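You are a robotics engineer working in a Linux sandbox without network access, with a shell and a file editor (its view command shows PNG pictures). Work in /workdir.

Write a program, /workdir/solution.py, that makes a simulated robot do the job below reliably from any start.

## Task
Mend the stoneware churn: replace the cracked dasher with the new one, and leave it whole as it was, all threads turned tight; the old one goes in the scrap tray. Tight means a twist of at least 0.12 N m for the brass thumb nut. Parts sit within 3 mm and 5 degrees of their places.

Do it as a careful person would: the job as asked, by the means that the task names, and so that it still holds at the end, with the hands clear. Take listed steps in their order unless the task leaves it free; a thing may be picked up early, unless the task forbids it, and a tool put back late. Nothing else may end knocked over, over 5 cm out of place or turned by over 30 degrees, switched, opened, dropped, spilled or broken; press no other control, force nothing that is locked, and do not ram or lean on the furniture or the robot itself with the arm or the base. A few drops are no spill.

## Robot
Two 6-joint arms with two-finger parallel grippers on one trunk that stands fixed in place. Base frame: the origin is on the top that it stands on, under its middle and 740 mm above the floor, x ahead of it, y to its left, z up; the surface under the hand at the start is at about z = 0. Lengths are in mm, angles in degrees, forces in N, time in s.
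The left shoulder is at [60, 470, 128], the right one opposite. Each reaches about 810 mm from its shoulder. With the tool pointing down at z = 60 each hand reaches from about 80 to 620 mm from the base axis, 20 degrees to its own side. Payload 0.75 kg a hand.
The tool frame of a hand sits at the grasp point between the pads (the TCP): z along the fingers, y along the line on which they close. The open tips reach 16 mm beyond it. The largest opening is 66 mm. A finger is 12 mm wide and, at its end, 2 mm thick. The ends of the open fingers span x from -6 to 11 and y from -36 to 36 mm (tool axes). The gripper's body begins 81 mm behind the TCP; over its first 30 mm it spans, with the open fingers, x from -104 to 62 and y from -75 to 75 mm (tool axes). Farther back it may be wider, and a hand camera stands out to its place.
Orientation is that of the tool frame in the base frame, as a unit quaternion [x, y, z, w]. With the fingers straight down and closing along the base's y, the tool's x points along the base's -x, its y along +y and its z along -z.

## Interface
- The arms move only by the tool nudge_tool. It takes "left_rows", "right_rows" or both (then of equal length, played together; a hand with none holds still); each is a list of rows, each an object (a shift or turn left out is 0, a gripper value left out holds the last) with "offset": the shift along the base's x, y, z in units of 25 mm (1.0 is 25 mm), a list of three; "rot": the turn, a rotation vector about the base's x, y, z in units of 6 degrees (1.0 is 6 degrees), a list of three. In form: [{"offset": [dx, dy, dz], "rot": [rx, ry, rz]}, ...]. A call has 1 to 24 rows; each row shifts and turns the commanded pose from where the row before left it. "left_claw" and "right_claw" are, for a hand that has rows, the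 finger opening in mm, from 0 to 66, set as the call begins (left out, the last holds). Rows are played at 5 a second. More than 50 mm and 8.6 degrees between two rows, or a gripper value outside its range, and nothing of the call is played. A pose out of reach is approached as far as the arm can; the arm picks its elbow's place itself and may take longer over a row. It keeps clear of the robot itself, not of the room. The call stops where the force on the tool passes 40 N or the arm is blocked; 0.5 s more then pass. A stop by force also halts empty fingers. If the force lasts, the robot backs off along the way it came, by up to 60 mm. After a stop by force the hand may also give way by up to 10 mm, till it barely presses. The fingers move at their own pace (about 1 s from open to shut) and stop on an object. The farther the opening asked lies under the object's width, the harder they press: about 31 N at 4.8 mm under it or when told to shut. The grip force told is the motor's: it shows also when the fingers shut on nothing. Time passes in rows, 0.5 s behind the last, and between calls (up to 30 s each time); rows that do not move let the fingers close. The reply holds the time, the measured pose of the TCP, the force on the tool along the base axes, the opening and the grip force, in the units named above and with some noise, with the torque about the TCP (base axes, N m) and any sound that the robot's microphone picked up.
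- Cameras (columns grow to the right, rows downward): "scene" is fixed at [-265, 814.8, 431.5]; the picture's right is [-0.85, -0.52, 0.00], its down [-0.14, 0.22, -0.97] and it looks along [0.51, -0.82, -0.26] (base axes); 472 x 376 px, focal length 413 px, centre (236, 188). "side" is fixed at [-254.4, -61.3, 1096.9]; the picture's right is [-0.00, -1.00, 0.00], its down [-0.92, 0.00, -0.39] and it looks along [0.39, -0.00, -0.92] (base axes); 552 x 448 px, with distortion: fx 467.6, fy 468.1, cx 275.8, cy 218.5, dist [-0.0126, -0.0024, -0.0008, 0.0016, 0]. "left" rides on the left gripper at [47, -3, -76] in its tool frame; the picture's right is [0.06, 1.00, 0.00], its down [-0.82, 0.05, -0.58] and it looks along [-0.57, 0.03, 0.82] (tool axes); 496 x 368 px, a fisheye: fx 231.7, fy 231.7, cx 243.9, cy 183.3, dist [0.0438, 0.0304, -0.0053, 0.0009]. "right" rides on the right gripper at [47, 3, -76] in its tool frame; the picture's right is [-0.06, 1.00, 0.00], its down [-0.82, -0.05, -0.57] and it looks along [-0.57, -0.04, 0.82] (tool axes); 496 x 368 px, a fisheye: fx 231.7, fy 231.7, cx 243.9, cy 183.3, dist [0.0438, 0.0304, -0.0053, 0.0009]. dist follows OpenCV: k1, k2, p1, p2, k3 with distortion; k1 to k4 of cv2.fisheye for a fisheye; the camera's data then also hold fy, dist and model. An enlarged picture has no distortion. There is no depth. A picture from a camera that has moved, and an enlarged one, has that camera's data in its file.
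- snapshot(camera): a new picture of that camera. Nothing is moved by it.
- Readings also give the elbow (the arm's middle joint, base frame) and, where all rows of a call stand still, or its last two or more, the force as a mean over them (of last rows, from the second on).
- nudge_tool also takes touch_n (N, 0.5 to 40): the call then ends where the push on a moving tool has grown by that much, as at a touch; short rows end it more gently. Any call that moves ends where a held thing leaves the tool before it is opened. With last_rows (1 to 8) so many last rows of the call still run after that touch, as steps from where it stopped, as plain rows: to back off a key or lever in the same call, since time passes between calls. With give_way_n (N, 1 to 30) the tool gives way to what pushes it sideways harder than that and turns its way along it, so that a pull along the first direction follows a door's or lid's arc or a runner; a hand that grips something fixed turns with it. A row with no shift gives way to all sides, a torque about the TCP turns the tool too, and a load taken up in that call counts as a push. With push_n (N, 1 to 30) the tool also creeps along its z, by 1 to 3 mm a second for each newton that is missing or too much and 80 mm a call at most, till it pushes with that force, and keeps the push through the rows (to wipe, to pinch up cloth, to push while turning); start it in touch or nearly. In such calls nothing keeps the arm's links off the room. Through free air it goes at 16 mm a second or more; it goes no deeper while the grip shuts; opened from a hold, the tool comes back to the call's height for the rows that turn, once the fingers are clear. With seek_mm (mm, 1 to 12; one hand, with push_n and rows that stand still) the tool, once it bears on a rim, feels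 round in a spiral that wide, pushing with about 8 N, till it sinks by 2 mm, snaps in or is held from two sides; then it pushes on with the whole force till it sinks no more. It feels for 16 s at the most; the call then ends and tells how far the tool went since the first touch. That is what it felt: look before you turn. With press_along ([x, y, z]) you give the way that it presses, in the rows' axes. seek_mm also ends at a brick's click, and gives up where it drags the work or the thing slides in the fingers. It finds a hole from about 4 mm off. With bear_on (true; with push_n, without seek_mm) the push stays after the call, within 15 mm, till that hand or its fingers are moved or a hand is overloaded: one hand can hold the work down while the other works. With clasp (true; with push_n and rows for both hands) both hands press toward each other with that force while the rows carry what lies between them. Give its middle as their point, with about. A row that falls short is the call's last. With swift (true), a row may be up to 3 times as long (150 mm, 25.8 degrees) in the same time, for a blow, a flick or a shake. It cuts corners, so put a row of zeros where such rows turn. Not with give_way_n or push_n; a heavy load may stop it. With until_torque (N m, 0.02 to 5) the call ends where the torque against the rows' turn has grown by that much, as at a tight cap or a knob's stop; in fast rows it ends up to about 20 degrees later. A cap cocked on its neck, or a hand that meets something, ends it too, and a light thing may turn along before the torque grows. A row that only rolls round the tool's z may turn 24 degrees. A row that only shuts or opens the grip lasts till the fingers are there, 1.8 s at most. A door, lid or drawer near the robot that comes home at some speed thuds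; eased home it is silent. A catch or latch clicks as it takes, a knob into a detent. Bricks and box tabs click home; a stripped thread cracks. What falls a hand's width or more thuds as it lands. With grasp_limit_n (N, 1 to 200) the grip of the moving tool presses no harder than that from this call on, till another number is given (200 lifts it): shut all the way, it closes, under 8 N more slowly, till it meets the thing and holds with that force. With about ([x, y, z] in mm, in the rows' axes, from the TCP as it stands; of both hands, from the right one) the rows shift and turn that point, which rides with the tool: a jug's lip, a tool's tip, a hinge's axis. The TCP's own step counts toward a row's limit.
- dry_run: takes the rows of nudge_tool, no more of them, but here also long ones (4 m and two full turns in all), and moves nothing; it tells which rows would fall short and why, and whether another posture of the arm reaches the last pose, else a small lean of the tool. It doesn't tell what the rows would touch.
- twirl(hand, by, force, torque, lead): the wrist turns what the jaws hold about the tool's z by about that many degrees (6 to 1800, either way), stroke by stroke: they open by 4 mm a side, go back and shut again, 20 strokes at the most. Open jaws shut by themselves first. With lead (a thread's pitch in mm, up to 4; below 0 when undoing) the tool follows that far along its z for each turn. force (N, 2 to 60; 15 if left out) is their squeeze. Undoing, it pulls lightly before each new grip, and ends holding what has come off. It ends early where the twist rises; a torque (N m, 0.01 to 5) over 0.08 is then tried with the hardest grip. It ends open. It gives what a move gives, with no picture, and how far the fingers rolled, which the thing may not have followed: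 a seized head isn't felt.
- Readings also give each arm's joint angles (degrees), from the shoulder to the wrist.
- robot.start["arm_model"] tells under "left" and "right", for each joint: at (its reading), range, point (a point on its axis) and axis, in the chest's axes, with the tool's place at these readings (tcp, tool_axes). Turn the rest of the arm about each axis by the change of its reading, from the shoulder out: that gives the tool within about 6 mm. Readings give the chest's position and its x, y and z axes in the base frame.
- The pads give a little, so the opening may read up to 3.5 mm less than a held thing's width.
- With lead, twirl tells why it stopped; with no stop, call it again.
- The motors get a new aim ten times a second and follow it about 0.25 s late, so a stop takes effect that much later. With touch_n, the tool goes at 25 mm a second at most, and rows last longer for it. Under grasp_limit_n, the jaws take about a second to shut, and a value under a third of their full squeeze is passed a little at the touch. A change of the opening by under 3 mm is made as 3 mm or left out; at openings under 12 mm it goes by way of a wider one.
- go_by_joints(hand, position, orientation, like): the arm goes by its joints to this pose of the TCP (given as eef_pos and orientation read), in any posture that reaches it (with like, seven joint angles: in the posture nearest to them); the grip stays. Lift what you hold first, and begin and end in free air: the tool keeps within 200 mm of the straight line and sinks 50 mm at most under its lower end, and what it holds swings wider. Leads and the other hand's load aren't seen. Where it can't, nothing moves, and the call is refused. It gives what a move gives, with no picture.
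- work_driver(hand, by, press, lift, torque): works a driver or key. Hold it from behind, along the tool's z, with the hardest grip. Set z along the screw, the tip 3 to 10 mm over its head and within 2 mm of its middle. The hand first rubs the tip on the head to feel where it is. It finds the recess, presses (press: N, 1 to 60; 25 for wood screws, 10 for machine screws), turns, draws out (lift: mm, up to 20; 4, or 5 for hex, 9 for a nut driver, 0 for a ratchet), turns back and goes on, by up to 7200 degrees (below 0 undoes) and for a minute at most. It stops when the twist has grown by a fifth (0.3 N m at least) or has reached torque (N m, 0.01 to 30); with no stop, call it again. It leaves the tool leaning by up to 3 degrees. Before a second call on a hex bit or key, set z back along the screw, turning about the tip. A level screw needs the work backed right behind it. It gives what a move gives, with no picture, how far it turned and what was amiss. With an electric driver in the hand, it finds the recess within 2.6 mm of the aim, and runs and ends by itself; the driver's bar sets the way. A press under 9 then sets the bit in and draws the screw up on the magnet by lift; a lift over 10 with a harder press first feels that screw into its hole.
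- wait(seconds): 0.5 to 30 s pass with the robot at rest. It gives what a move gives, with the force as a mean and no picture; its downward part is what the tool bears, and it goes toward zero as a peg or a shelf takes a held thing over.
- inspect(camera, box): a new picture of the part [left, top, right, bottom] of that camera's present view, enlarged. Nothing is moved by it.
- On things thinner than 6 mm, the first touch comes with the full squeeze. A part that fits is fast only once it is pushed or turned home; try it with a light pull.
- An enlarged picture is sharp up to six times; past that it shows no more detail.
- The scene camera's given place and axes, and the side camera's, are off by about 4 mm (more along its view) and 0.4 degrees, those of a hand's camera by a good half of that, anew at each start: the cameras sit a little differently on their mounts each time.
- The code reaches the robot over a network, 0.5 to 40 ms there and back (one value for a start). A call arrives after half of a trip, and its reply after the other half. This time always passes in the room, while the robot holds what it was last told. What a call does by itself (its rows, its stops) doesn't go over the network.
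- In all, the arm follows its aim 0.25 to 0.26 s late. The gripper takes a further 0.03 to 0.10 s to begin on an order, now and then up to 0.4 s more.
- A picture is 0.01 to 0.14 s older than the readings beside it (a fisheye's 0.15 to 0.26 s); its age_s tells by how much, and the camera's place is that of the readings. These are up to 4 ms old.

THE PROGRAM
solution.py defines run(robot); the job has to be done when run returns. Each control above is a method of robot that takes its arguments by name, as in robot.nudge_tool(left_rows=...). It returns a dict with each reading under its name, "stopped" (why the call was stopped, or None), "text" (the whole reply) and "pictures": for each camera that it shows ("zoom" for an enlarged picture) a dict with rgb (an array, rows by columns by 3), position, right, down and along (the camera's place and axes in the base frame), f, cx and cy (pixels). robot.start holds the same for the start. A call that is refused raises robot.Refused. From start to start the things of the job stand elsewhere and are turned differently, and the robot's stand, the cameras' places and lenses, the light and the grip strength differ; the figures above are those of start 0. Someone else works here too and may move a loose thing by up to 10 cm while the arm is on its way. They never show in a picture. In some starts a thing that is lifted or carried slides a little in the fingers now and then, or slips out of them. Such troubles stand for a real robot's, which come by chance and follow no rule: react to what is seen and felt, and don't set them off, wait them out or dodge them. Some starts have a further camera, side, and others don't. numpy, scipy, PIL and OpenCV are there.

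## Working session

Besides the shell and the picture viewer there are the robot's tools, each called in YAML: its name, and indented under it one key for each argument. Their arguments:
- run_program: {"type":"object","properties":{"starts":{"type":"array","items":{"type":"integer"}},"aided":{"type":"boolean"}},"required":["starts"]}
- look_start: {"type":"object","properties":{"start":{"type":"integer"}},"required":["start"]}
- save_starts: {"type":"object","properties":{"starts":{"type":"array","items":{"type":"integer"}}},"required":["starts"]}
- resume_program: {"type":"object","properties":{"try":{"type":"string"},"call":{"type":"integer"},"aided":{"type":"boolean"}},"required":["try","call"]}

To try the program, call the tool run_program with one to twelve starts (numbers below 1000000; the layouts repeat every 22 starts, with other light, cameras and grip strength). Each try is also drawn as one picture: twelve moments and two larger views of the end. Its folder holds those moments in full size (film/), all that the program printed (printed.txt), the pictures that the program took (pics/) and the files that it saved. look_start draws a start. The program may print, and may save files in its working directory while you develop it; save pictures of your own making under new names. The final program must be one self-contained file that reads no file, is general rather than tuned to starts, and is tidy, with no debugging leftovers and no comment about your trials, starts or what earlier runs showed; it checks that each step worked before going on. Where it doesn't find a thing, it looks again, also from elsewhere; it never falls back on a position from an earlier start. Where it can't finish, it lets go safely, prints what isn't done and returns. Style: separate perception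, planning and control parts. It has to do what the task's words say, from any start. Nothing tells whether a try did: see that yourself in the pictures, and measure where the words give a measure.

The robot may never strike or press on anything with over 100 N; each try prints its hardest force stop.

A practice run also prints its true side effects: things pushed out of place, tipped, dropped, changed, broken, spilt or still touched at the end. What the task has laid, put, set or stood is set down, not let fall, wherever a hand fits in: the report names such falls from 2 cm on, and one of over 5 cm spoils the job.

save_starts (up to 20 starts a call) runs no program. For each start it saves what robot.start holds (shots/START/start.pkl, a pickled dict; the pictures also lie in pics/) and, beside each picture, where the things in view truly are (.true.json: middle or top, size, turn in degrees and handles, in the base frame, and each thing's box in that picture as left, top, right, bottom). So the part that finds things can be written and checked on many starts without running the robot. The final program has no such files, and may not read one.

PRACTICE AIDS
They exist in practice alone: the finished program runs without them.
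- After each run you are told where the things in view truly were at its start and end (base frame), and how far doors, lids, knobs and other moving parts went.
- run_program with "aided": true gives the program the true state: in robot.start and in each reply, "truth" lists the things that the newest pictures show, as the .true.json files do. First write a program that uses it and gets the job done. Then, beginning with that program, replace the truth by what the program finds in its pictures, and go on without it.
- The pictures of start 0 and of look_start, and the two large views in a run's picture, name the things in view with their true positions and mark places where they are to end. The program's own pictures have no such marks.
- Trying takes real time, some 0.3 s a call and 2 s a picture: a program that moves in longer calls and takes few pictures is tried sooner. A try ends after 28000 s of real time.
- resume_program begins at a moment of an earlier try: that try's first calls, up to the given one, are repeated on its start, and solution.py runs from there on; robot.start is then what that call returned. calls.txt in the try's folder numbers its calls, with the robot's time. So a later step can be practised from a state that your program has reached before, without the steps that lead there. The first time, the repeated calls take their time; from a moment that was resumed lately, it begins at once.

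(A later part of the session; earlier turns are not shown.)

```bash
cd /workdir/dev && cat src/70_job.py
```

```text
# ============================================================================
# Control: the job
# ============================================================================

class Job:
    STROKE = 300.0   # of the wrist on the nut
    PITCH = 1.0      # of its thread
    THREAD = 6.0     # the height by which the nut rises till it is free
    TIGHT = 0.25     # N m; well over what is asked, since friction blurs the reading
    ASIDE = 0.3      # of the wrist's axis from what it turns
    PLAY = 6.0       # of the crank on the hexagon
    BELOW = {"lid": "new dasher", "crank": "new dasher", "nut": "crank"}   # the part that each is lined up with
    LAST_LEDGE = 123.0   # below this height of its foot, nothing is left for a part to catch on
    TRIES = 8        # of each step

    def __init__(self, robot):
        self.scene = Scene(World(robot.start))
        self.planner = Planner(self.scene)
        self.arms = {hand: Arm(robot, self.scene, self.planner, hand) for hand in HANDS}
        self.troubles = (Trouble, robot.Refused)
        self.active = None
        self.missing = {}    # things that have to be found again, and where they were
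        self.missed_at = {}  # the same for all that went missing in the present step
        self.home_yaw = {}   # of the parts on the churn, as they were
        self.undone = 0.0    # the height by which the strokes have raised the nut

    def use(self, hand):
        """Give one arm the table: the other goes aside."""
        if self.active not in (None, hand):
            self.arms[self.active].travel(self.planner.station(self.active), claw=66)
        self.active = hand
        return self.arms.get(hand)

    def churn_arm(self):
        return self.use(self.planner.nearest_hand(self.scene.pose("churn")))

    # ---- looking ----

    def look_round(self):
        """Pictures of the whole table, from both hands."""
        sights = []
        for hand in sorted(HANDS, key=lambda hand: hand != self.active):
            for station in ((65, 400), (105, 220, -10), (55, 220, -10), ()):
                self.use(hand).travel(self.planner.station(hand, *station), claw=66)
                sights.append(self.arms[hand].sight())
        return sights

    def look_at(self, place):
        """Pictures of the table round a place."""
        arm, sights = self.use(self.planner.nearest_hand(place)), []
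        for shift in (-90, 90):
            arm.travel(self.planner.overlook(arm.hand, place, shift), claw=66)
            sights.append(arm.sight())
        return sights

    def survey(self):
        """Find all things, and learn the errors of both arms on the churn."""
        scene = self.scene
        for hand, arm in self.arms.items():
            arm.travel(self.planner.station(hand), claw=66)
        sights = self.look_round()
        scene.map_table(sights)
        for name in ("old dasher", "lid", "crank", "nut"):
            scene.ride(name, "churn", upright(z=KINDS[name].seat), loose=False)
        sights += self.search("churn", scene.propose(sights, "churn", 4))
        sights += self.search("churn", [scene.pose("churn")], next(hand for hand in HANDS if hand != self.active))
        scene.map_table(sights)
        for place in scene.propose(sights, "leaflet", 1):
            scene.stand("leaflet", place, 5)
        self.search("tray", scene.propose(sights, "tray", 3))
        self.search("new dasher", scene.propose(sights, "new dasher", 4))

    def search(self, name, places, hand=None):
        """Look for a thing from above at some likely places, and from beside them; the likeliest come first."""
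        sights = []
        for k, side in sorted(product(range(len(places)), (0, 1, -1)), key=lambda view: view[0] + 0.9 * abs(view[1])):
            arm = self.use(hand or self.planner.nearest_hand(places[k]))
            shift = side * (190 if self.scene.held(arm.hand) else 90)
            arm.travel(self.planner.overlook(arm.hand, places[k], shift), claw=66)
            sights.append(arm.sight())
            if (self.scene.find if hand else self.scene.spot)(sights[-1], name):
                self.missing.pop(name, None)
                return sights
        raise Trouble(f"the {name} isn't to be seen")

    def check(self, arm, name):
        """Look at a standing thing from where the hand is. If it was moved, the plan is void.

        A thing that was missed before and then found in the same place merely shows badly from here.
        """
        before, sight = self.scene.pose(name), arm.sight()
        if not self.scene.spot(sight, name) and not (name in self.missed_at and apart(self.scene.pose(name), self.missed_at[name]) < 8):
            self.missing[name] = self.missed_at[name] = before
            raise Trouble(f"the {name} doesn't show where it was")
        if apart(self.scene.pose(name), before) > 25:
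            raise Trouble(f"the {name} has moved")
        return sight

    def face(self, arm, name, near, claw=None):
        """Go to a good view of a standing thing, near a pose."""
        arm.travel(self.planner.viewpoint(Sight(arm.hand, arm.reading, claw or arm.opening, arm.lens), name, near), claw)

    def regard(self, arm, name, near, claw=None):
        self.face(arm, name, near, claw)
        return self.check(arm, name)

    def gauge(self, arm, name, sight=None):
        """Measure how a part sits on the churn or in the hand."""
        if self.scene.carrier(name) == arm.hand:
            self.feel(arm, name)
        if not self.scene.measure(sight or arm.sight(name), name):
            raise Trouble(f"the {name} doesn't show where it should")
        return self.scene.riding[name][1]

    @staticmethod
    def feel(arm, name):
        if not arm.holds:
            raise Trouble(f"the fingers don't hold the {name}")

    def over(self, arm, point, roll):
        return frame(point, hand_axes(self.planner.inward(arm.hand, frame(point)) + roll))

    def over_churn(self, arm, roll=0, height=215):
        return self.over(arm, apply(self.scene.pose("churn"), height * UP), roll)

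    def find_crank(self):
        """The nut may take the crank along as it turns."""
        arm = self.churn_arm()
        self.gauge(arm, "crank", self.regard(arm, "churn", self.over_churn(arm), 50))

    def get_to_know_churn(self):
        """Close looks with the hand turned three ways tell the churn, its parts and the wrist apart."""
        arm = self.churn_arm()
        for roll, height in ((70, 215), (0, 205), (-70, 205)):
            arm.travel(self.over_churn(arm, roll, height), claw=50)
            sight = self.check(arm, "churn")
            for name in ("crank", "lid", "nut"):
                self.home_yaw[name] = yaw_of(self.gauge(arm, name, sight))
        self.home_yaw["new dasher"] = self.home_yaw["crank"]
        self.scene.ride("old dasher", "churn", upright(z=KINDS["old dasher"].seat, yaw=self.home_yaw["crank"]), loose=False)

    # ---- taking and leaving ----

    def take_hold(self, arm, name, grasp):
        """Close the fingers on a part, with the hand turned as in a planned grasp."""
        scene, kind, hold = self.scene, KINDS[name], self.scene.hold(name)
        seated, planned = scene.carrier(name) == "churn", scene.pose(name)

        def goal():
            T = scene.pose(name)
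            turned = upright(yaw=yaw_of(T @ inv(planned)) if name in ("crank", *scene.fallen) else 0)
            return frame(apply(T, hold.point)) @ turned @ frame(-apply(planned, hold.point)) @ grasp

        stroke = Stroke(arm, grasp[:3, 2])
        if seated:
            self.regard(arm, "churn", backed(grasp, 55), kind.opening)
            if norm(log6(inv(arm.pose) @ backed(goal(), 55))) > 20:
                arm.travel(backed(goal(), 55))
                scene.observe(arm.sight(), "churn")
            if not kind.top:
                self.gauge(arm, name)
        else:
            arm.travel(backed(goal(), 70), kind.opening)
            self.check(arm, name)
            stroke.run(goal(), 25, tolerance=32)
            arm.pause()
            self.check(arm, name)
        if not stroke.run(goal(), 25) and stroke.gap(goal()) > 3:
            raise Trouble(f"the fingers didn't get down round the {name}")
        stroke.line_up(goal(), 1.0 if name == "nut" else 1.6, 2.5 if name == "nut" else 3.5)
        arm.grip(hold)
        self.feel(arm, name)

    def lift(self, arm, name):
        """Raise the part that the fingers have closed on, until it is free."""
        scene, start = self.scene, arm.pose
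        height = ROD_TOP + 14 - scene.riding[name][1][2, 3] if name in scene.riding else 45
        stroke = Stroke(arm, UP)
        if not stroke.run(raised(start, height), 4, 7, height - 5):
            raise Trouble(f"the {name} doesn't come off")
        scene.ride(name, arm.hand, inv(start) @ scene.pose(name))
        if not stroke.run(raised(start, height + 20), 22, 10, 20):
            raise Trouble(f"the {name} catches on its way up")
        arm.pause()
        self.gauge(arm, name)

    def let_go(self, arm, name):
        arm.relax()
        arm.move(backed(arm.pose, 60), before=3, after=2, claw=KINDS[name].opening)

    def placing(self, arm, name, place, support):
        options = self.planner.placings(arm.hand, name, self.scene.riding[name][1], place, support)
        if not options:
            raise Trouble(f"the hand can't bring the {name} to its place")
        return options[0][1]

    def set_down(self, arm, name, place, support):
        """Stand the held part on the table or in the tray."""
        scene = self.scene
        if support == "tray":
            self.regard(arm, "tray", raised(self.placing(arm, name, place, support), 130))
            place = raised(scene.pose("tray"), TRAY_FLOOR)
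        goal = self.placing(arm, name, place, support)
        arm.travel(raised(goal, 50))
        landing = goal @ scene.riding[name][1]
        self.feel(arm, name)
        scene.measure(arm.sight(name), name)
        goal = landing @ inv(scene.riding[name][1])
        stroke = Stroke(arm, -UP)
        if not stroke.run(goal, 25, tolerance=9):
            raise Trouble(f"something is under the {name}")
        stroke.touch_down(goal)
        self.feel(arm, name)
        left_at = scene.pose(name)
        if support == ANYTHING:
            scene.lie(name, left_at, 4)
        elif name in scene.inverted:
            kind = KINDS[name]
            on_side = upright(*apply(left_at, kind.middle)[:2], kind.hold.width / 2, bearing(left_at[:3, 2]))
            scene.lie(name, on_side @ frame(axes=turn((0, -90, 0))) @ frame(-kind.middle), 4)
        else:
            scene.stand(name, upright(*left_at[:2, 3], place[2, 3], yaw_of(left_at)), 2 + tilt_of(landing) / 5)
        self.let_go(arm, name)
        self.check(arm, name)

    def seat_pose(self, name):
        """Where a part belongs, lined up with what it goes over."""
        scene, kind = self.scene, KINDS[name]
        churn = scene.pose("churn")
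        place = churn @ upright(z=kind.seat, yaw=self.home_yaw.get(name, 0))
        if name in self.BELOW:
            below = nearest_turn(scene.pose(self.BELOW[name]), place, 180)
            middle = apply(below, (KINDS["crank"].seat - KINDS[self.BELOW[name]].seat) * UP)
            place = upright(*middle[:2], place[2, 3], yaw_of(below if name == "crank" else place))
        return upright(*place[:3, 3], yaw_of(place))

    def rest(self, name):
        """How far above its seat a part is left."""
        return self.THREAD if name == "nut" else 0.0

    def fit_on(self, arm, name):
        """Lower the held part over the rod until it is on its seat; the nut only until it sits on the thread."""
        scene, kind = self.scene, KINDS[name]
        entry, hover = kind.entry - kind.seat, ROD_TOP + 14 - kind.seat
        rest = self.rest(name)
        goal = self.placing(arm, name, self.seat_pose(name), "churn")
        turned = upright(yaw=yaw_of(inv(self.seat_pose(name)) @ goal @ scene.riding[name][1]))

        def aim():
            offset = scene.riding[name][1]
            return nearest_turn(self.seat_pose(name) @ turned, goal @ offset, kind.period) @ inv(offset)

        self.regard(arm, "churn", raised(goal, hover + 10))
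        if name in self.BELOW:
            scene.measure(arm.sight(self.BELOW[name]), self.BELOW[name])
        arm.travel(raised(aim(), hover))
        self.gauge(arm, name)
        scene.observe(arm.sight(), "churn")
        goal = aim()
        stroke = Stroke(arm, -UP, scene.riding[name][1][:3, 3])
        stroke.run(raised(goal, entry + 4), 8)
        stroke.line_up(goal, 0.4 if name in ("crank", "nut") else 0.7)
        twist = 4 if name == "crank" else 0
        if (stroke.work_in(raised(goal, max(self.LAST_LEDGE - kind.seat, rest + 2)), 2, twist)
                and stroke.work_in(raised(goal, max(rest + 2, 6)), 16, twist)):
            stroke.settle(raised(goal, rest), twist)
        self.feel(arm, name)
        if stroke.gap(goal) > rest + 3:
            raise Trouble(f"the {name} didn't go down to its seat")
        left_at = inv(scene.pose("churn")) @ scene.pose(name)
        scene.ride(name, "churn", upright(*apply(inv(scene.pose("churn")), self.seat_pose(name)[:3, 3] + rest * UP), yaw_of(left_at)))
        scene.world.loosen("churn", [1.5, 1.5, 0, 0, 0, 1])
        self.let_go(arm, name)
        self.check(arm, "churn")
        self.gauge(arm, name)
        if scene.height(name) < rest - 3.5:
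            print(f"The {name} slides down past its thread: it is upside down.")
            scene.fallen.add(name)
            scene.inverted.add(name)

    def target(self, name, where):
        if where == "churn":
            return self.seat_pose(name), where
        if where == "tray":
            return raised(self.scene.pose("tray"), TRAY_FLOOR), where
        return self.planner.parking(name, self.planner.nearest_hand(self.scene.pose("churn"))), None

    def arrived(self, name, where):
        scene = self.scene
        if name in scene.fallen:
            return False
        if where == "churn":
            return scene.seated(name, self.rest(name))
        return name in scene.standing and (where == "table" or scene.in_tray(scene.pose(name)))

    def bring(self, name, where):
        """Bring a part to the churn, the tray or the table, if need be by way of a place between the hands."""
        for _ in range(8):
            if self.arrived(name, where):
                return
            hand, grasp, (place, support) = self.planner.next_leg(name, self.target(name, where))
            arm = self.use(hand)
            if grasp is not None:
                self.take_hold(arm, name, grasp)
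                self.lift(arm, name)
            if support == "churn":
                self.fit_on(arm, name)
            else:
                self.set_down(arm, name, place, support)
        raise Trouble(f"the {name} didn't get to the {where}")

    # ---- turning ----

    def over_nut(self, arm, roll):
        nut = self.scene.pose("nut")
        return KINDS["nut"].hold.grasp(nut, hand_axes(self.planner.inward(arm.hand, nut) + roll), self.ASIDE)

    def turn_nut(self, arm, angle, **options):
        """Turn the held nut, following its thread. Tells whether the wrist went all the way."""
        start = polar(arm.link, arm.reading)[3]
        ran = arm.roll(angle, rise=self.PITCH * angle / 360, **options)
        height = self.scene.height("nut") + self.PITCH * (polar(arm.link, arm.reading)[3] - start) / 360
        middle = self.scene.riding["nut"][1][:2, 3]
        self.scene.ride("nut", "churn", upright(*middle, KINDS["nut"].seat + np.clip(height, 0, self.THREAD)))
        if height < 1.5:
            self.scene.loose.add("crank")
        self.feel(arm, "nut")
        return ran

    def regrip_nut(self, arm, roll):
        """Let go of the nut, turn the wrist back, look, and take it again: lightly while it runs free."""
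        arm.roll(roll - polar(arm.link, arm.reading)[3], before=2, after=1, claw=KINDS["nut"].opening)
        self.scene.world.loosen("churn", [0.7, 0.7, 0, 0, 0, 1])
        self.gauge(arm, "nut", self.check(arm, "churn"))
        Stroke(arm, -UP).line_up(self.over_nut(arm, roll), 1.0, 2.5, lean=1.2)
        arm.grip(KINDS["nut"].hold, light=self.scene.height("nut") > 1.2)
        self.feel(arm, "nut")

    def undo_nut(self):
        """Turn the nut till it has been seen near the end of its thread, and one stroke more; then lift it."""
        if not self.scene.seated("nut", self.THREAD):
            return
        arm = self.churn_arm()
        self.take_hold(arm, "nut", self.over_nut(arm, -self.STROKE / 2))
        for _ in range(14):
            last = self.scene.height("nut") > self.THREAD - 1.2
            self.turn_nut(arm, self.STROKE)
            self.undone += self.PITCH * self.STROKE / 360
            if last and self.undone > self.THREAD + 0.5:
                arm.grip(KINDS["nut"].hold)
                self.lift(arm, "nut")
                return
            self.regrip_nut(arm, -self.STROKE / 2)
        raise Trouble("the nut doesn't come up its thread")

    def wind_up(self, arm):
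        """Turn the nut on by degrees. Tells whether it then bears the full twist."""
        for _ in range(12):
            arm.pause()
            if arm.torque[2] > self.TIGHT:
                return True
            if polar(arm.link, arm.reading)[3] < -162:
                break
            arm.roll(-2.5)
        return False

    def tighten_nut(self):
        self.bring("nut", "churn")
        arm = self.churn_arm()
        self.take_hold(arm, "nut", self.over_nut(arm, self.STROKE / 2))
        for _ in range(16):
            ran = self.turn_nut(arm, -self.STROKE, step=22 if self.scene.height("nut") > 2.2 else 8, until_torque=0.12)
            if not ran and self.wind_up(arm):
                break
            self.regrip_nut(arm, self.STROKE / 2)
        else:
            raise Trouble("the nut doesn't get tight")
        arm.play([arm.order] * 3, KINDS["nut"].opening)   # under the twist, so that nothing turns it back
        self.let_go(arm, "nut")
        self.check(arm, "churn")
        self.gauge(arm, "nut")
        if not self.scene.seated("nut"):
            raise Trouble("the nut is stuck above its seat")

    def turn_crank_home(self):
        """Turn the crank to where it pointed; going a little past leaves the dasher in line with it."""
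        scene = self.scene
        if scene.carrier("nut") != "churn":
            self.bring("crank", "churn")
        for _ in range(5):
            yaw = yaw_of(scene.riding["crank"][1])
            off = wrap(self.home_yaw["crank"] - yaw)
            if abs(off) < 2.5:
                return
            arm = self.churn_arm()
            grasp, angle = self.planner.swing(arm.hand, off, self.PLAY)
            self.take_hold(arm, "crank", KINDS["crank"].hold.grasp(scene.pose("crank"), grasp[:3, :3], self.ASIDE))
            arm.roll(angle, step=8)
            arm.roll(-np.sign(angle) * self.PLAY)
            for name in ("crank", "new dasher"):
                offset = scene.riding[name][1]
                scene.ride(name, "churn", upright(yaw=yaw + angle - np.sign(angle) * self.PLAY - yaw_of(offset)) @ offset)
            self.let_go(arm, "crank")
            self.check(arm, "churn")
            self.gauge(arm, "crank")
        raise Trouble("the crank doesn't point where it did")

    def look_over(self):
        """See that the crank still points the right way and that all parts are on their seats."""
        self.find_crank()
        self.turn_crank_home()
        for name in ("lid", "crank", "nut"):
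            self.gauge(self.churn_arm(), name)
            if not self.scene.seated(name):
                raise Trouble(f"the {name} isn't on its seat")

    # ---- after trouble ----

    def attempt(self, step, part=None):
        """Do a step; after trouble draw back, find what is amiss, and take it up again. Tells whether it was done."""
        self.missed_at.clear()
        for count in range(self.TRIES):
            try:
                if count:
                    self.recover(part)
                step()
                return True
            except self.troubles as trouble:
                print(f"Setback: {trouble}.")
        return False

    def recover(self, part):
        if self.active:
            self.withdraw(self.arms[self.active])
        for name in sorted({*self.missing, *filter(None, [part])}, key=list(KINDS).index):
            self.locate(name)

    def withdraw(self, arm):
        """Draw the hand back from its work. A part that it still holds is kept."""
        scene, name = self.scene, self.scene.held(arm.hand)
        arm.reset_order()
        if name and arm.holds:
            T = scene.pose(name)
            rise = (ROD_TOP + 20 if scene.over_churn(T) else 50) - T[2, 3]
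            arm.relax()
            if not Stroke(arm, UP).work_in(raised(arm.pose, rise), 12):
                raise Trouble(f"the {name} is stuck")
            return
        if name:
            self.missing[name] = scene.pose(name)
            scene.forget(name)
        arm.relax(claw=min(arm.opening + 16, 66) if arm.shut else None)
        if arm.pose[2, 3] < 240:
            Stroke(arm, -arm.pose[:3, 2]).run(backed(arm.pose, 70), 25, 12, 10)

    def locate(self, name):
        """Find a thing afresh: in the hand, near where it was, or anywhere on the table."""
        scene = self.scene
        if scene.carrier(name) in HANDS:
            if not scene.measure(self.arms[scene.carrier(name)].sight(name), name):
                self.bring(name, "table")
            return
        last = self.missing[name] if name in self.missing else self.missing.setdefault(name, scene.pose(name))
        if KINDS[name].seat:
            self.hunt(name, last)
            del self.missing[name]
            return
        try:
            self.search(name, [last])
        except Trouble:
            self.search(name, scene.propose(self.look_round(), name, 3))

    def hunt(self, name, last):
        """Find a part that may have fallen: back on the rod, or lying in any way."""
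        scene, sights = self.scene, []
        if scene.over_churn(last):
            arm = self.churn_arm()
            for roll in (0, 70, -70):
                scene.ride(name, "churn", upright(z=KINDS[name].seat))
                self.face(arm, "churn", self.over_churn(arm, roll, 215 if name in ("nut", "crank") else 260), 66)
                sights.append(arm.sight())
                scene.spot(sights[-1], "churn")
                if scene.find_on_churn(sights[-1], name) and scene.measure(arm.sight(name), name):
                    return
        scene.forget(name)
        for look in (lambda: sights + self.look_at(last), self.look_round):
            if any(self.make_out(name, place) for place in scene.traces(look(), name, 3)):
                return
        raise Trouble(f"the {name} isn't to be seen")

    def make_out(self, name, place):
        """Look closely, from three sides, for a part that may lie at a place. Tells whether it is there."""
        scene, kind, arm = self.scene, KINDS[name], self.use(self.planner.nearest_hand(place))
        scene.lie(name, place, 30)
        sights = []
        for roll in (80, -80, 0):
            self.face(arm, name, self.over(arm, apply(place, kind.middle) + (30 + 2 * kind.size) * UP, roll), 66)
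            sights.append(arm.sight())
            scene.observe(sights[-1], "churn")
        return scene.find_fallen(sights, name)

    def finish(self):
        """Set down whatever is still held, and take the hands clear."""
        for hand, arm in self.arms.items():
            name = self.scene.held(hand)
            if hand == self.active and (name or arm.pose[2, 3] < 200):
                self.withdraw(arm)
            if name and arm.holds:
                self.bring(name, "table")
        self.use(None)


def run(robot):
    job = Job(robot)

    def moving(name, where):
        return f"bring the {name} to the {where}", partial(job.bring, name, where), name

    steps = [
        ("find the things", job.survey, None),
        ("measure the churn", job.get_to_know_churn, None),
        ("undo the nut", job.undo_nut, "nut"),
        moving("nut", "table"),
        ("see where the crank points", job.find_crank, "crank"),
        moving("crank", "table"), moving("lid", "table"), moving("old dasher", "tray"),
        moving("new dasher", "churn"), moving("lid", "churn"),
        ("put the crank back as it was", job.turn_crank_home, "crank"),
        ("put the nut on and tighten it", job.tighten_nut, "nut"),
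        ("look the churn over", job.look_over, None)]
    while steps and job.attempt(*steps[0][1:]):
        del steps[0]
    left = [text for text, _, _ in steps] + ["take the hands clear"] * (not job.attempt(job.finish))
    print(f"Not done: {'; '.join(left)}." if left else "The churn is mended.")
```

run_program:
  starts: [84,85,86,87,88,89,90,91,92,93,94,95]

```text
start 84: the program ran to its end; ended at 603 s after 467 calls; force stops 0; side effects: none; picture: runs/077_start84/film.png
truly, at the start (base frame, mm): stoneware churn middle [178.0, -57.0, 77.0], turned 120.0 degrees; new dasher middle [219.0, 287.0, 56.0], turned -21.0 degrees; wooden churn lid middle [178.0, -57.0, 114.0], turned 120.0 degrees; red churn crank middle [165.0, -34.0, 149.0], turned 120.0 degrees; brass thumb nut middle [178.0, -57.0, 148.0], turned 120.0 degrees; crock scrap top [45.0, 232.0, 4.0], turned 101.0 degrees; scrap tray middle [45.0, 232.0, 18.0], turned 101.0 degrees
truly, at the end (base frame, mm): stoneware churn middle [179.0, -58.0, 77.0], turned 120.0 degrees; new dasher middle [179.0, -59.0, 86.0], turned -60.0 degrees; wooden churn lid middle [180.0, -59.0, 114.0], turned 120.0 degrees; red churn crank middle [166.0, -36.0, 149.0], turned 118.0 degrees; brass thumb nut middle [179.0, -58.0, 148.0], turned -151.0 degrees; cracked dasher middle [46.0, 232.0, 60.0], turned 117.0 degrees; crock scrap top [45.0, 232.0, 4.0], turned 101.0 degrees
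The churn is mended.

start 85: the program ran to its end; ended at 622 s after 481 calls; force stops 0; side effects: none; picture: runs/077_start85/film.png
truly, at the start (base frame, mm): stoneware churn middle [193.0, -173.0, 77.0], turned 55.0 degrees; new dasher middle [300.0, 119.0, 56.0], turned 27.0 degrees; wooden churn lid middle [193.0, -173.0, 114.0], turned 55.0 degrees; red churn crank middle [208.0, -151.0, 149.0], turned 55.0 degrees; brass thumb nut middle [193.0, -173.0, 148.0], turned 55.0 degrees; crock scrap top [96.0, 246.0, 4.0], turned 60.0 degrees
truly, at the end (base frame, mm): stoneware churn middle [193.0, -176.0, 77.0], turned 55.0 degrees; new dasher middle [192.0, -175.0, 86.0], turned 55.0 degrees; wooden churn lid middle [192.0, -176.0, 114.0], turned 53.0 degrees; red churn crank middle [208.0, -154.0, 149.0], turned 55.0 degrees; brass thumb nut middle [193.0, -176.0, 148.0], turned 147.0 degrees; cracked dasher middle [94.0, 244.0, 60.0], turned 15.0 degrees; crock scrap top [96.0, 246.0, 4.0], turned 60.0 degrees; scrap tray middle [96.0, 246.0, 18.0], turned 60.0 degrees
The churn is mended.

start 86: the program ran to its end; ended at 588 s after 436 calls; force stops 0; side effects: none; picture: runs/077_start86/film.png
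truly, at the start (base frame, mm): stoneware churn middle [177.0, 88.0, 77.0], turned -106.0 degrees; new dasher middle [148.0, -96.0, 56.0], turned 167.0 degrees; wooden churn lid middle [177.0, 88.0, 114.0], turned -106.0 degrees; red churn crank middle [170.0, 63.0, 149.0], turned -106.0 degrees; brass thumb nut middle [177.0, 88.0, 148.0], turned -106.0 degrees; crock scrap top [203.0, -277.0, 4.0], turned -95.0 degrees; leaflet middle [412.0, -11.0, 133.0], turned -91.0 degrees; scrap tray middle [203.0, -277.0, 18.0], turned -95.0 degrees
truly, at the end (base frame, mm): stoneware churn middle [181.0, 95.0, 77.0], turned -103.0 degrees; new dasher middle [182.0, 95.0, 86.0], turned -102.0 degrees; wooden churn lid middle [181.0, 96.0, 114.0], turned -104.0 degrees; red churn crank middle [176.0, 70.0, 149.0], turned -102.0 degrees; brass thumb nut middle [181.0, 95.0, 148.0], turned -36.0 degrees; cracked dasher middle [207.0, -285.0, 60.0], turned -125.0 degrees; crock scrap top [203.0, -277.0, 4.0], turned -95.0 degrees; scrap tray middle [203.0, -277.0, 18.0], turned -95.0 degrees
The churn is mended.

start 87: the program ran to its end; ended at 773 s after 575 calls; force stops 0; side effects: none; picture: runs/077_start87/film.png
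truly, at the start (base frame, mm): stoneware churn middle [199.0, 78.0, 77.0], turned -69.0 degrees; new dasher middle [86.0, -183.0, 56.0], turned -74.0 degrees; wooden churn lid middle [199.0, 78.0, 114.0], turned -69.0 degrees; red churn crank middle [208.0, 53.0, 149.0], turned -69.0 degrees; brass thumb nut middle [199.0, 78.0, 148.0], turned -69.0 degrees; crock scrap top [283.0, -289.0, 4.0], turned -77.0 degrees; leaflet middle [453.0, 140.0, 133.0], turned -91.0 degrees; scrap tray middle [283.0, -289.0, 18.0], turned -77.0 degrees
truly, at the end (base frame, mm): stoneware churn middle [197.0, 82.0, 77.0], turned -69.0 degrees; new dasher middle [197.0, 81.0, 86.0], turned -69.0 degrees; wooden churn lid middle [197.0, 82.0, 114.0], turned -65.0 degrees; red churn crank middle [207.0, 57.0, 149.0], turned -70.0 degrees; brass thumb nut middle [197.0, 82.0, 148.0], turned -161.0 degrees; cracked dasher middle [286.0, -290.0, 60.0], turned 163.0 degrees; crock scrap top [283.0, -289.0, 4.0], turned -77.0 degrees; scrap tray middle [283.0, -289.0, 18.0], turned -77.0 degrees; leaflet middle [453.0, 140.0, 133.0], turned -91.0 degrees
Setback: the hand was stopped on its way.
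The nut slides down past its thread: it is upside down.
The churn is mended.

start 88: the program ran to its end; ended at 676 s after 501 calls; force stops 0; side effects: none; picture: runs/077_start88/film.png
truly, at the start (base frame, mm): stoneware churn middle [148.0, 242.0, 77.0], turned -92.0 degrees; new dasher middle [197.0, -1.0, 56.0], turned -63.0 degrees; wooden churn lid middle [148.0, 242.0, 114.0], turned -92.0 degrees; red churn crank middle [147.0, 216.0, 149.0], turned -92.0 degrees; brass thumb nut middle [148.0, 242.0, 148.0], turned -92.0 degrees; crock scrap top [103.0, -232.0, 4.0], turned -74.0 degrees; leaflet middle [441.0, 28.0, 133.0], turned -100.0 degrees; scrap tray middle [103.0, -232.0, 18.0], turned -74.0 degrees
truly, at the end (base frame, mm): stoneware churn middle [148.0, 245.0, 77.0], turned -92.0 degrees; new dasher middle [148.0, 245.0, 86.0], turned -89.0 degrees; wooden churn lid middle [147.0, 244.0, 114.0], turned -89.0 degrees; red churn crank middle [147.0, 219.0, 149.0], turned -91.0 degrees; brass thumb nut middle [148.0, 245.0, 148.0], turned -140.0 degrees; cracked dasher middle [103.0, -228.0, 60.0], turned -118.0 degrees; crock scrap top [103.0, -232.0, 4.0], turned -74.0 degrees; scrap tray middle [103.0, -232.0, 18.0], turned -74.0 degrees
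Setback: the new dasher doesn't show where it was.
The churn is mended.

start 89: the program ran to its end; ended at 643 s after 486 calls; force stops 0; side effects: none; picture: runs/077_start89/film.png
truly, at the start (base frame, mm): stoneware churn middle [214.0, 99.0, 77.0], turned -96.0 degrees; new dasher middle [37.0, -135.0, 56.0], turned 46.0 degrees; wooden churn lid middle [214.0, 99.0, 114.0], turned -96.0 degrees; red churn crank middle [211.0, 73.0, 149.0], turned -96.0 degrees; brass thumb nut middle [214.0, 99.0, 148.0], turned -96.0 degrees; crock scrap top [227.0, -172.0, 4.0], turned -85.0 degrees; scrap tray middle [227.0, -172.0, 18.0], turned -85.0 degrees; leaflet middle [534.0, 63.0, 133.0], turned -94.0 degrees
truly, at the end (base frame, mm): stoneware churn middle [214.0, 101.0, 77.0], turned -95.0 degrees; new dasher middle [214.0, 101.0, 86.0], turned 85.0 degrees; wooden churn lid middle [214.0, 101.0, 114.0], turned 102.0 degrees; red churn crank middle [212.0, 75.0, 149.0], turned -96.0 degrees; brass thumb nut middle [214.0, 101.0, 148.0], turned -37.0 degrees; cracked dasher middle [235.0, -171.0, 60.0], turned -100.0 degrees; crock scrap top [227.0, -172.0, 4.0], turned -85.0 degrees; scrap tray middle [227.0, -172.0, 18.0], turned -85.0 degrees
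Setback: the hand was stopped.
The churn is mended.

start 90: the program ran to its end; ended at 810 s after 704 calls; force stops 0; side effects: none; picture: runs/077_start90/film.png
truly, at the start (base frame, mm): stoneware churn middle [184.0, 65.0, 77.0], turned -19.0 degrees; new dasher middle [31.0, -269.0, 56.0], turned -153.0 degrees; wooden churn lid middle [184.0, 65.0, 114.0], turned -19.0 degrees; red churn crank middle [209.0, 56.0, 149.0], turned -19.0 degrees; brass thumb nut middle [184.0, 65.0, 148.0], turned -19.0 degrees; crock scrap top [246.0, -313.0, 4.0], turned -87.0 degrees; leaflet middle [489.0, 125.0, 133.0], turned -78.0 degrees; scrap tray middle [246.0, -313.0, 18.0], turned -87.0 degrees
truly, at the end (base frame, mm): stoneware churn middle [186.0, 68.0, 77.0], turned -18.0 degrees; new dasher middle [186.0, 68.0, 86.0], turned 165.0 degrees; wooden churn lid middle [186.0, 68.0, 114.0], turned -17.0 degrees; red churn crank middle [211.0, 60.0, 149.0], turned -18.0 degrees; brass thumb nut middle [186.0, 68.0, 148.0], turned 46.0 degrees; cracked dasher middle [245.0, -311.0, 60.0], turned -44.0 degrees; crock scrap top [246.0, -313.0, 4.0], turned -87.0 degrees; scrap tray middle [246.0, -313.0, 18.0], turned -87.0 degrees; leaflet middle [489.0, 125.0, 133.0], turned -78.0 degrees
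Setback: the crank didn't go down to its seat.
Setback: the crank didn't go down to its seat.
The churn is mended.

start 91: the program ran to its end; ended at 578 s after 427 calls; force stops 0; side effects: none; picture: runs/077_start91/film.png
truly, at the start (base frame, mm): stoneware churn middle [216.0, 49.0, 77.0], turned -130.0 degrees; new dasher middle [81.0, -260.0, 56.0], turned 62.0 degrees; wooden churn lid middle [216.0, 49.0, 114.0], turned -130.0 degrees; red churn crank middle [199.0, 28.0, 149.0], turned -130.0 degrees; brass thumb nut middle [216.0, 49.0, 148.0], turned -130.0 degrees; crock scrap top [272.0, -216.0, 4.0], turned -77.0 degrees; scrap tray middle [272.0, -216.0, 18.0], turned -77.0 degrees; leaflet middle [495.0, 211.0, 133.0], turned -99.0 degrees
truly, at the end (base frame, mm): stoneware churn middle [210.0, 51.0, 77.0], turned -133.0 degrees; new dasher middle [211.0, 51.0, 86.0], turned 47.0 degrees; wooden churn lid middle [210.0, 51.0, 114.0], turned -134.0 degrees; red churn crank middle [193.0, 32.0, 149.0], turned -135.0 degrees; brass thumb nut middle [210.0, 51.0, 148.0], turned -83.0 degrees; cracked dasher middle [273.0, -214.0, 60.0], turned -152.0 degrees; crock scrap top [272.0, -216.0, 4.0], turned -77.0 degrees; leaflet middle [495.0, 211.0, 133.0], turned -99.0 degrees; scrap tray middle [272.0, -216.0, 18.0], turned -77.0 degrees
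The churn is mended.

start 92: the program ran to its end; ended at 569 s after 434 calls; force stops 0; side effects: none; picture: runs/077_start92/film.png
truly, at the start (base frame, mm): stoneware churn middle [189.0, -11.0, 77.0], turned -119.0 degrees; new dasher middle [13.0, -255.0, 56.0], turned -14.0 degrees; wooden churn lid middle [189.0, -11.0, 114.0], turned -119.0 degrees; red churn crank middle [176.0, -34.0, 149.0], turned -119.0 degrees; brass thumb nut middle [189.0, -11.0, 148.0], turned -119.0 degrees; crock scrap top [295.0, -293.0, 4.0], turned -59.0 degrees; scrap tray middle [295.0, -293.0, 18.0], turned -59.0 degrees
truly, at the end (base frame, mm): stoneware churn middle [179.0, -23.0, 77.0], turned -116.0 degrees; new dasher middle [179.0, -23.0, 86.0], turned -116.0 degrees; wooden churn lid middle [179.0, -23.0, 114.0], turned -120.0 degrees; red churn crank middle [168.0, -47.0, 149.0], turned -117.0 degrees; brass thumb nut middle [179.0, -23.0, 148.0], turned -29.0 degrees; cracked dasher middle [295.0, -293.0, 60.0], turned 165.0 degrees; crock scrap top [295.0, -293.0, 4.0], turned -59.0 degrees; scrap tray middle [295.0, -293.0, 18.0], turned -59.0 degrees
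The churn is mended.

start 93: the program ran to its end; ended at 631 s after 457 calls; force stops 0; side effects: none; picture: runs/077_start93/film.png
truly, at the start (base frame, mm): stoneware churn middle [258.0, 7.0, 77.0], turned -112.0 degrees; new dasher middle [59.0, -173.0, 56.0], turned 128.0 degrees; wooden churn lid middle [258.0, 7.0, 114.0], turned -112.0 degrees; red churn crank middle [249.0, -18.0, 149.0], turned -112.0 degrees; brass thumb nut middle [258.0, 7.0, 148.0], turned -112.0 degrees; crock scrap top [274.0, -250.0, 4.0], turned -108.0 degrees; scrap tray middle [274.0, -250.0, 18.0], turned -108.0 degrees; leaflet middle [497.0, 127.0, 133.0], turned -90.0 degrees
truly, at the end (base frame, mm): stoneware churn middle [253.0, 9.0, 77.0], turned -115.0 degrees; new dasher middle [253.0, 9.0, 86.0], turned 66.0 degrees; wooden churn lid middle [253.0, 9.0, 114.0], turned -115.0 degrees; red churn crank middle [242.0, -15.0, 149.0], turned -116.0 degrees; brass thumb nut middle [253.0, 9.0, 148.0], turned -100.0 degrees; cracked dasher middle [279.0, -251.0, 60.0], turned -155.0 degrees; crock scrap top [274.0, -250.0, 4.0], turned -108.0 degrees; scrap tray middle [274.0, -250.0, 18.0], turned -108.0 degrees; leaflet middle [497.0, 127.0, 133.0], turned -90.0 degrees
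Setback: the new dasher doesn't show where it was.
The churn is mended.

start 94: the program ran to its end; ended at 649 s after 501 calls; force stops 0; side effects: none; picture: runs/077_start94/film.png
truly, at the start (base frame, mm): stoneware churn middle [97.0, 177.0, 77.0], turned -146.0 degrees; new dasher middle [0.0, -232.0, 56.0], turned 46.0 degrees; wooden churn lid middle [97.0, 177.0, 114.0], turned -146.0 degrees; red churn crank middle [75.0, 162.0, 149.0], turned -146.0 degrees; brass thumb nut middle [97.0, 177.0, 148.0], turned -146.0 degrees; crock scrap top [200.0, -216.0, 4.0], turned -122.0 degrees; leaflet middle [391.0, 140.0, 133.0], turned -102.0 degrees; scrap tray middle [200.0, -216.0, 18.0], turned -122.0 degrees
truly, at the end (base frame, mm): stoneware churn middle [91.0, 182.0, 77.0], turned -151.0 degrees; new dasher middle [91.0, 182.0, 86.0], turned 32.0 degrees; wooden churn lid middle [91.0, 182.0, 114.0], turned -151.0 degrees; red churn crank middle [68.0, 169.0, 149.0], turned -150.0 degrees; brass thumb nut middle [91.0, 182.0, 148.0], turned -69.0 degrees; cracked dasher middle [202.0, -215.0, 60.0], turned -167.0 degrees; crock scrap top [200.0, -216.0, 4.0], turned -122.0 degrees; leaflet middle [391.0, 140.0, 133.0], turned -102.0 degrees; scrap tray middle [200.0, -216.0, 18.0], turned -122.0 degrees
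The churn is mended.

start 95: the program ran to its end; ended at 649 s after 500 calls; force stops 0; side effects: none; picture: runs/077_start95/film.png
truly, at the start (base frame, mm): stoneware churn middle [218.0, 118.0, 77.0], turned -60.0 degrees; new dasher middle [-3.0, -199.0, 56.0], turned -86.0 degrees; wooden churn lid middle [218.0, 118.0, 114.0], turned -60.0 degrees; red churn crank middle [232.0, 95.0, 149.0], turned -60.0 degrees; brass thumb nut middle [218.0, 118.0, 148.0], turned -60.0 degrees; crock scrap top [167.0, -213.0, 4.0], turned -98.0 degrees; leaflet middle [463.0, 119.0, 133.0], turned -89.0 degrees; scrap tray middle [167.0, -213.0, 18.0], turned -98.0 degrees
truly, at the end (base frame, mm): stoneware churn middle [216.0, 119.0, 77.0], turned -61.0 degrees; new dasher middle [216.0, 120.0, 86.0], turned -61.0 degrees; wooden churn lid middle [216.0, 120.0, 114.0], turned -56.0 degrees; red churn crank middle [229.0, 97.0, 149.0], turned -63.0 degrees; brass thumb nut middle [216.0, 119.0, 148.0], turned 29.0 degrees; cracked dasher middle [171.0, -212.0, 60.0], turned -54.0 degrees; crock scrap top [167.0, -213.0, 4.0], turned -98.0 degrees; leaflet middle [463.0, 119.0, 133.0], turned -89.0 degrees; scrap tray middle [167.0, -213.0, 18.0], turned -98.0 degrees
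The churn is mended.
```

View /workdir/runs/077_start89/film.png

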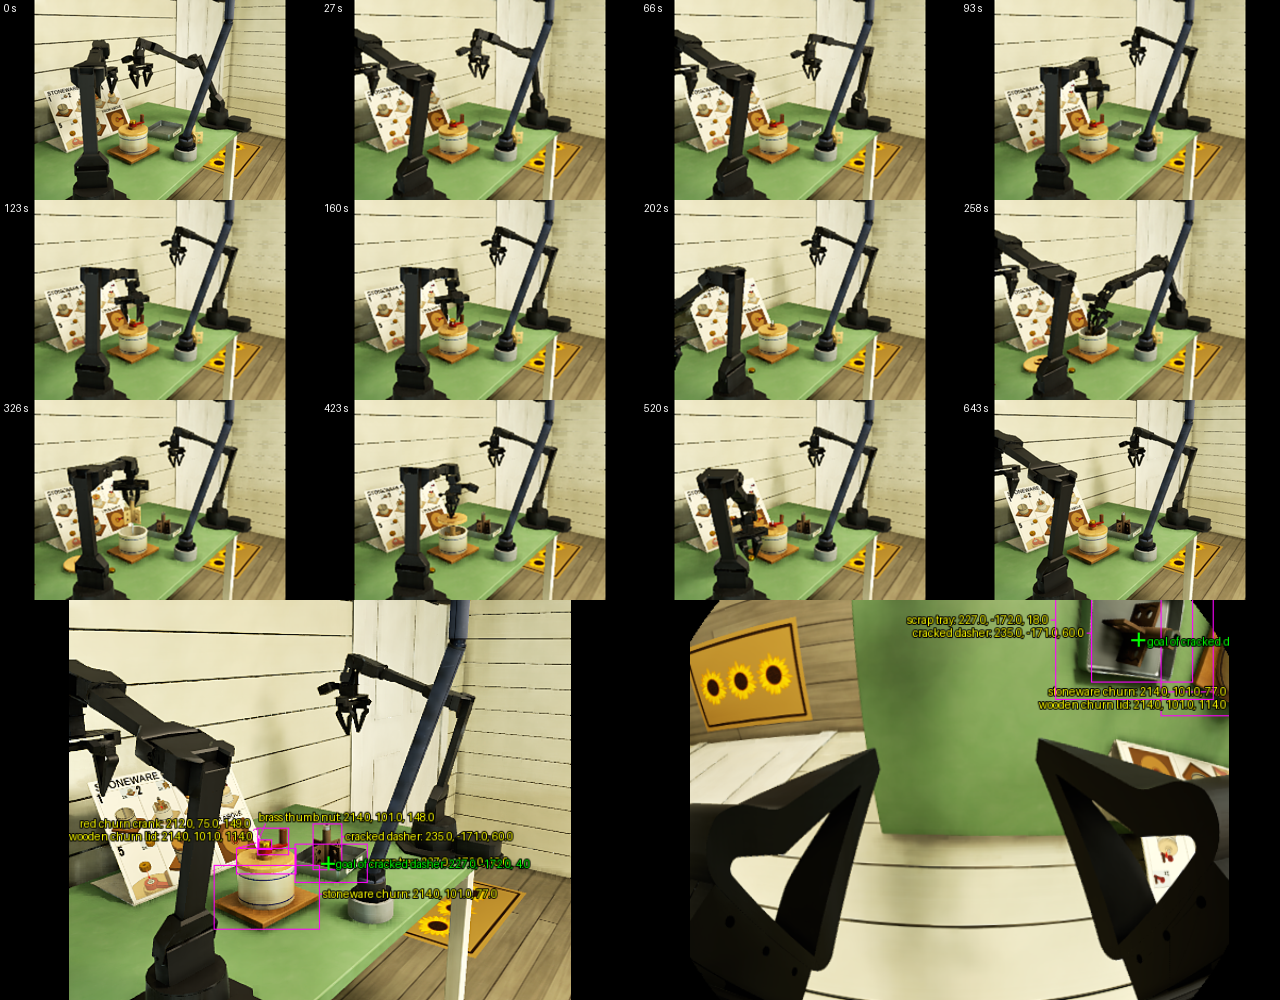

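```bash
cd /workdir/dev && cat src/25_parts.py; ls ../runs/077_start89 ../runs/077_start87; cat ../runs/077_start89/printed.txt
```

```text
# ============================================================================
# Perception: what the things look like. Each has its origin on its axis, at its foot.
# ============================================================================

def fingers(opening):
    shape = Shape()
    for side in (-1, 1):
        inner, root = opening / 2, opening / 2 + 3.5
        tip = [(x, side * y, 16) for x, y in rect(-1.85, 8.2, inner, inner + 1.6)]
        knuckle = [(x, side * y, -20) for x, y in rect(-14.8, 15.2, root, root + 14.4)]
        shape.wedge(tip, knuckle, [6, 1, 6, 0], [16, 0, 16, 0])
    return shape


def finger_shadow(opening):
    """The fingers with a margin, as things that hide others."""
    shape = Shape()
    for side in (-1, 1):
        inner = opening / 2 - 1.5
        tip = [(x, side * y, 17.5) for x, y in rect(-3.5, 9.5, inner, inner + 5)]
        shape.wedge(tip, [(x, side * y, -60) for x, y in rect(-31, 25, inner, inner + 38)])
        shape.prism(rect(-25, 22, *sorted(side * (inner + np.array([22, 75])))), -75, -38, along=0, up=0)
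    return shape


def crock_shape():
    """The board, the crock, and the rod in it with its stud. The board counts most, since it alone shows the turn."""
    shape = Shape().lathe([(0, 15), (65.3, 15), (65.3, 105), (63.5, 106), (58, 106), (57, 105), (57, 25)],
                          count=60, rungs=0, weights=[0, 1, 1, 1, 1])
    shape.solids = []
    for k in range(12):
        shape.add(Shape().prism(rect(57.5, 62.5, -15.4, 15.4), 15, 104.5, along=0, up=0), upright(yaw=30 * k))
    shape.prism(rect(-90, 90, -80, 80), 0, 15.1, along=24, up=0, top=2, bottom=0)
    shape.lathe([(0, 30), (4, 30), (4, 141.6), (3, 142)], count=12, rungs=8, weights=[0, 1])
    return shape.lathe([(0, 142), (3, 142), (3, 152), (2.1, 153), (0, 153)], count=12, rungs=6, weights=[0, 1, 1])


def dasher_shaft(lower_rungs):
    """Its lower end can't be made out in the dark of the crock."""
    return (Shape().lathe([(0, 0), (10, 0), (10, 62)], rungs=lower_rungs, weights=[0])
            .lathe([(0, 62), (10, 62), (10, 99), (8, 99)], count=24, rungs=3, weights=[0, 1])
            .prism(hexagon(17), 99, 111, along=5, bottom=0).lathe([(9, 111), (4.5, 111), (4.5, 100)], count=16))


def dasher_shape():
    shape = dasher_shaft(5)
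    for k in range(4):
        shape.add(Shape().prism(rect(10, 50, -2.5, 2.5), 0, 60, along=[6, 1, 6, 0], up=[0, 6, 6, 0]), upright(yaw=90 * k))
    return shape


def lid_shape():
    return (Shape().lathe([(0, 6), (66, 6), (66, 14.9), (62.9, 17.9), (23, 17.9)], count=72, rungs=0)
            .lathe([(30, 17.9), (23, 17.9), (23, 27), (22, 28), (12, 28), (12, 0)], count=32, rungs=0, weights=[0.5, 1, 1, 1]))


def crank_shape():
    return (Shape().lathe([(0, 0), (17, 0), (17, 12), (8, 12)], count=36, rungs=3).hole(hexagon(18), 12)
            .prism(rect(14, 65.5, -6.7, 6.7), 0.8, 7.2, along=[8, 2, 8, 0], up=0)
            .lathe([(0, 8.4), (8.9, 8.4), (8.9, 40), (7.4, 42), (0, 42)], at=(56, 0), count=16, rungs=5, weights=[0.5, 1, 1]))


def nut_shape():
    """Its knurling is left out."""
    return (Shape(rough=1.5).lathe([(0, 0), (13.1, 0), (13.1, 11)], count=24, rungs=2, weights=[0.2])
            .lathe([(12.58, 0), (12.58, 12), (3.36, 12), (3.36, 0)], count=40, rungs=0, weights=[1, 0.5]))


def tray_shape():
    """Only its outside shows reliably, since it is of bright metal."""
    shape = Shape().prism(rect(-85, 85, -75, 75), 1, 35, along=14, up=0, bottom=0.3)
    shape.solids = []
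    for k, (out, side) in enumerate([(85, 75), (75, 85)] * 2):
        shape.add(Shape().prism(rect(out - 3, out, -side, side), 1, 35, along=0, up=0), upright(yaw=90 * k))
    return shape


def leaflet_shape():
    near, far = ([(x, -97, 0), (x, -1, 265), (x, 1, 265), (x, 97, 0)] for x in (-210, 210))
    return Shape().wedge(near, far, [16, 0, 16, 0], [30, 30, 0, 30]).wedge(far, near, [16, 0, 16, 0])


def robot_shape():
    """The mast, and the feet of both arms."""
    shape = Shape().lathe([(0, 0), (48, 0), (48, 70)], rungs=0)
    shape.wedge(at_height(rect(-35, 30, -28, 28), 60), at_height(rect(-230, -150, -28, 28), 600))
    for y in (-470, 470):
        shape.lathe([(0, 0), (105, 0), (105, 25)], at=(60, y), rungs=0).lathe([(0, 0), (65, 0), (65, 150)], at=(60, y), rungs=0)
        shape.prism(rect(-140, 60, y - 55, y + 55), 0, 80, along=0, up=0)
    return shape


def patch(outline, z, inner=0.0):
    """Points that fill an outline round the origin."""
    return at_height(np.vstack([outline * share for share in np.linspace(inner, 1, 4)]), z)


def border(x, y):
    """Points along a rectangle of these half sizes."""
    corners = rect(-x, x, -y, y)
    return np.vstack([a + spread(12) * (b - a) for a, b in zip(corners, np.roll(corners, -1, 0))])


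class Hold(NamedTuple):
    """Where the fingers take a part."""
    point: tuple
    width: float
    depth: float   # how far the point lies beyond the TCP

    def grasp(self, T, axes, aside=2.0):
        """The tool pose with these axes that has the point between its pads, a little aside, where they are wider."""
        return frame(apply(T, self.point), axes) @ frame((-aside, 0, -self.depth))


@dataclass(eq=False)
class Kind:
    shape: Shape
    half: tuple           # half its length and width; a width of 0 stands for a circle
    period: float         # the turn after which it looks about the same; 0 if round
    marks: list           # colours, and level patches of points where they show
    hold: Hold = Hold((0, 0, 0), 0, 0)
    opening: float = 0.0
    seat: float = 0.0     # height of its foot in the churn
    entry: float = 0.0    # height of its foot where it begins to go over what holds it there
    play: tuple = ()      # how far it may be off there: sideways, in height and in tilt
    droop: float = 0.0    # the tilt to which it sinks there by its own weight
    top: Shape = None     # what shows of it in the churn, if not all
    thin: bool = False    # whether its marks are narrower than a cell of the map
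    colour: str = "wood"
    rescue: Hold = None   # for when it has tipped over, if not the usual one
    tilts: int = 90       # the most tilt at which it is looked for after a fall
    steady: int = 30      # the most tilt from which it surely drops back on its foot

    @property
    def middle(self):
        return self.shape.edges[:, :3].mean(0)

    @property
    def size(self):
        return np.sqrt(self.shape.edges[:, :3].var(0).sum())

    @property
    def radius(self):
        return norm(self.half)

    def distance(self, T, points):
        """How far points on the table lie from the footprint."""
        local = (points - T[:2, 3]) @ T[:2, :2]
        return norm(np.maximum(np.abs(local) - self.half, 0)) if self.half[1] else norm(local) - self.radius


ROD_TOP = 153.0
TRAY_FLOOR = 4.0


def dasher_kind():
    cross = np.vstack([ring(r, 4) for r in range(15, 50, 5)])
    marks = [("not green", at_height(points, z)) for points, z in ((cross, 10), (cross, 55), (ring(4, 4), 80), (ring(4, 4), 105))]
    return Kind(dasher_shape(), (51, 0), 90, marks + [("green", at_height(ring(62, 24), 0))],
                Hold((0, 0, 86), 20, 0), 42, seat=30, entry=ROD_TOP, play=(1.2, 0.4, 0.3),
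                top=dasher_shaft(0), thin=True, tilts=120)


KINDS = {
    "churn": Kind(crock_shape(), (90, 80), 180, [
        ("wood", patch(border(85, 75), 15, 0.9)), ("not green", patch(ring(60, 24), 106)),
        ("green", at_height(border(100, 90), 0))], Hold((0, 0, 145), 0, 0)),
    "tray": Kind(tray_shape(), (85, 75), 180, [
        ("grey", patch(border(72, 62), 4)), ("not green", patch(border(80, 70), 35, 0.9)),
        ("green", at_height(border(95, 85), 0))]),
    "leaflet": Kind(leaflet_shape(), (210, 97), 180, [
        *[("not green", patch(border(203, 92 - 0.36 * z), z, 0.7)) for z in (0, 100, 200)],
        ("green", at_height(border(222, 109), 0))]),
    "new dasher": dasher_kind(),
    "old dasher": dasher_kind(),
    "lid": Kind(lid_shape(), (66, 0), 0, [("wood", patch(ring(60, 24), 18)), ("green", at_height(ring(76, 24), 0))],
                Hold((0, 0, 24), 46, 12.5), 64, seat=100, entry=141, play=(1.5, 0.7, 0.5)),
    "crank": Kind(crank_shape(), (66, 0), 360, [
        ("red", patch(ring(14, 12), 12, 0.8)), ("red", at_height(np.c_[np.arange(20, 46, 3), np.zeros(9)], 7)),
        ("green", at_height(border(52, 26) + (25, 0), 0))],
        Hold((0, 0, 7), 34, 13), 50, seat=129, entry=141, play=(1.2, 1, 3), droop=5,
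        colour="red", rescue=Hold((56, 0, 27), 17.8, 11), tilts=120),
    "nut": Kind(nut_shape(), (14, 0), 0, [("wood", patch(ring(9, 8), 12, 0.5)), ("green", at_height(ring(24, 16), 0))],
                Hold((0, 0, 7), 26, 13), 40, seat=142, entry=ROD_TOP, play=(1.2, 1.5, 1),
                colour="brass", rescue=Hold((0, 0, 6), 26, 10), steady=45),
}
ROBOT = robot_shape()
../runs/077_start87:
calls.txt
film
film.png
pics
printed.txt
solution.py

../runs/077_start89:
calls.txt
film
film.png
pics
printed.txt
solution.py
Setback: the hand was stopped.
The churn is mended.
```

```bash
cd /workdir/runs; head -5 077_start89/calls.txt | cut -c1-300; grep -n -i -E "stop|block|left the|slip|thud" 077_start89/calls.txt | cut -c1-400; echo; grep -n -i -E "stop|block|left the|slip|thud" 077_start87/calls.txt | cut -c1-400; ls 077_start89/pics | head -5; ls 077_start89/pics | wc -l
```

```text
1 0.8 s go_by_joints
2 4.0 s nudge_tool
3 4.7 s go_by_joints
4 9.2 s nudge_tool
5 13.2 s nudge_tool

000_left.json
000_left.png
000_right.json
000_right.png
000_scene.json
218
```

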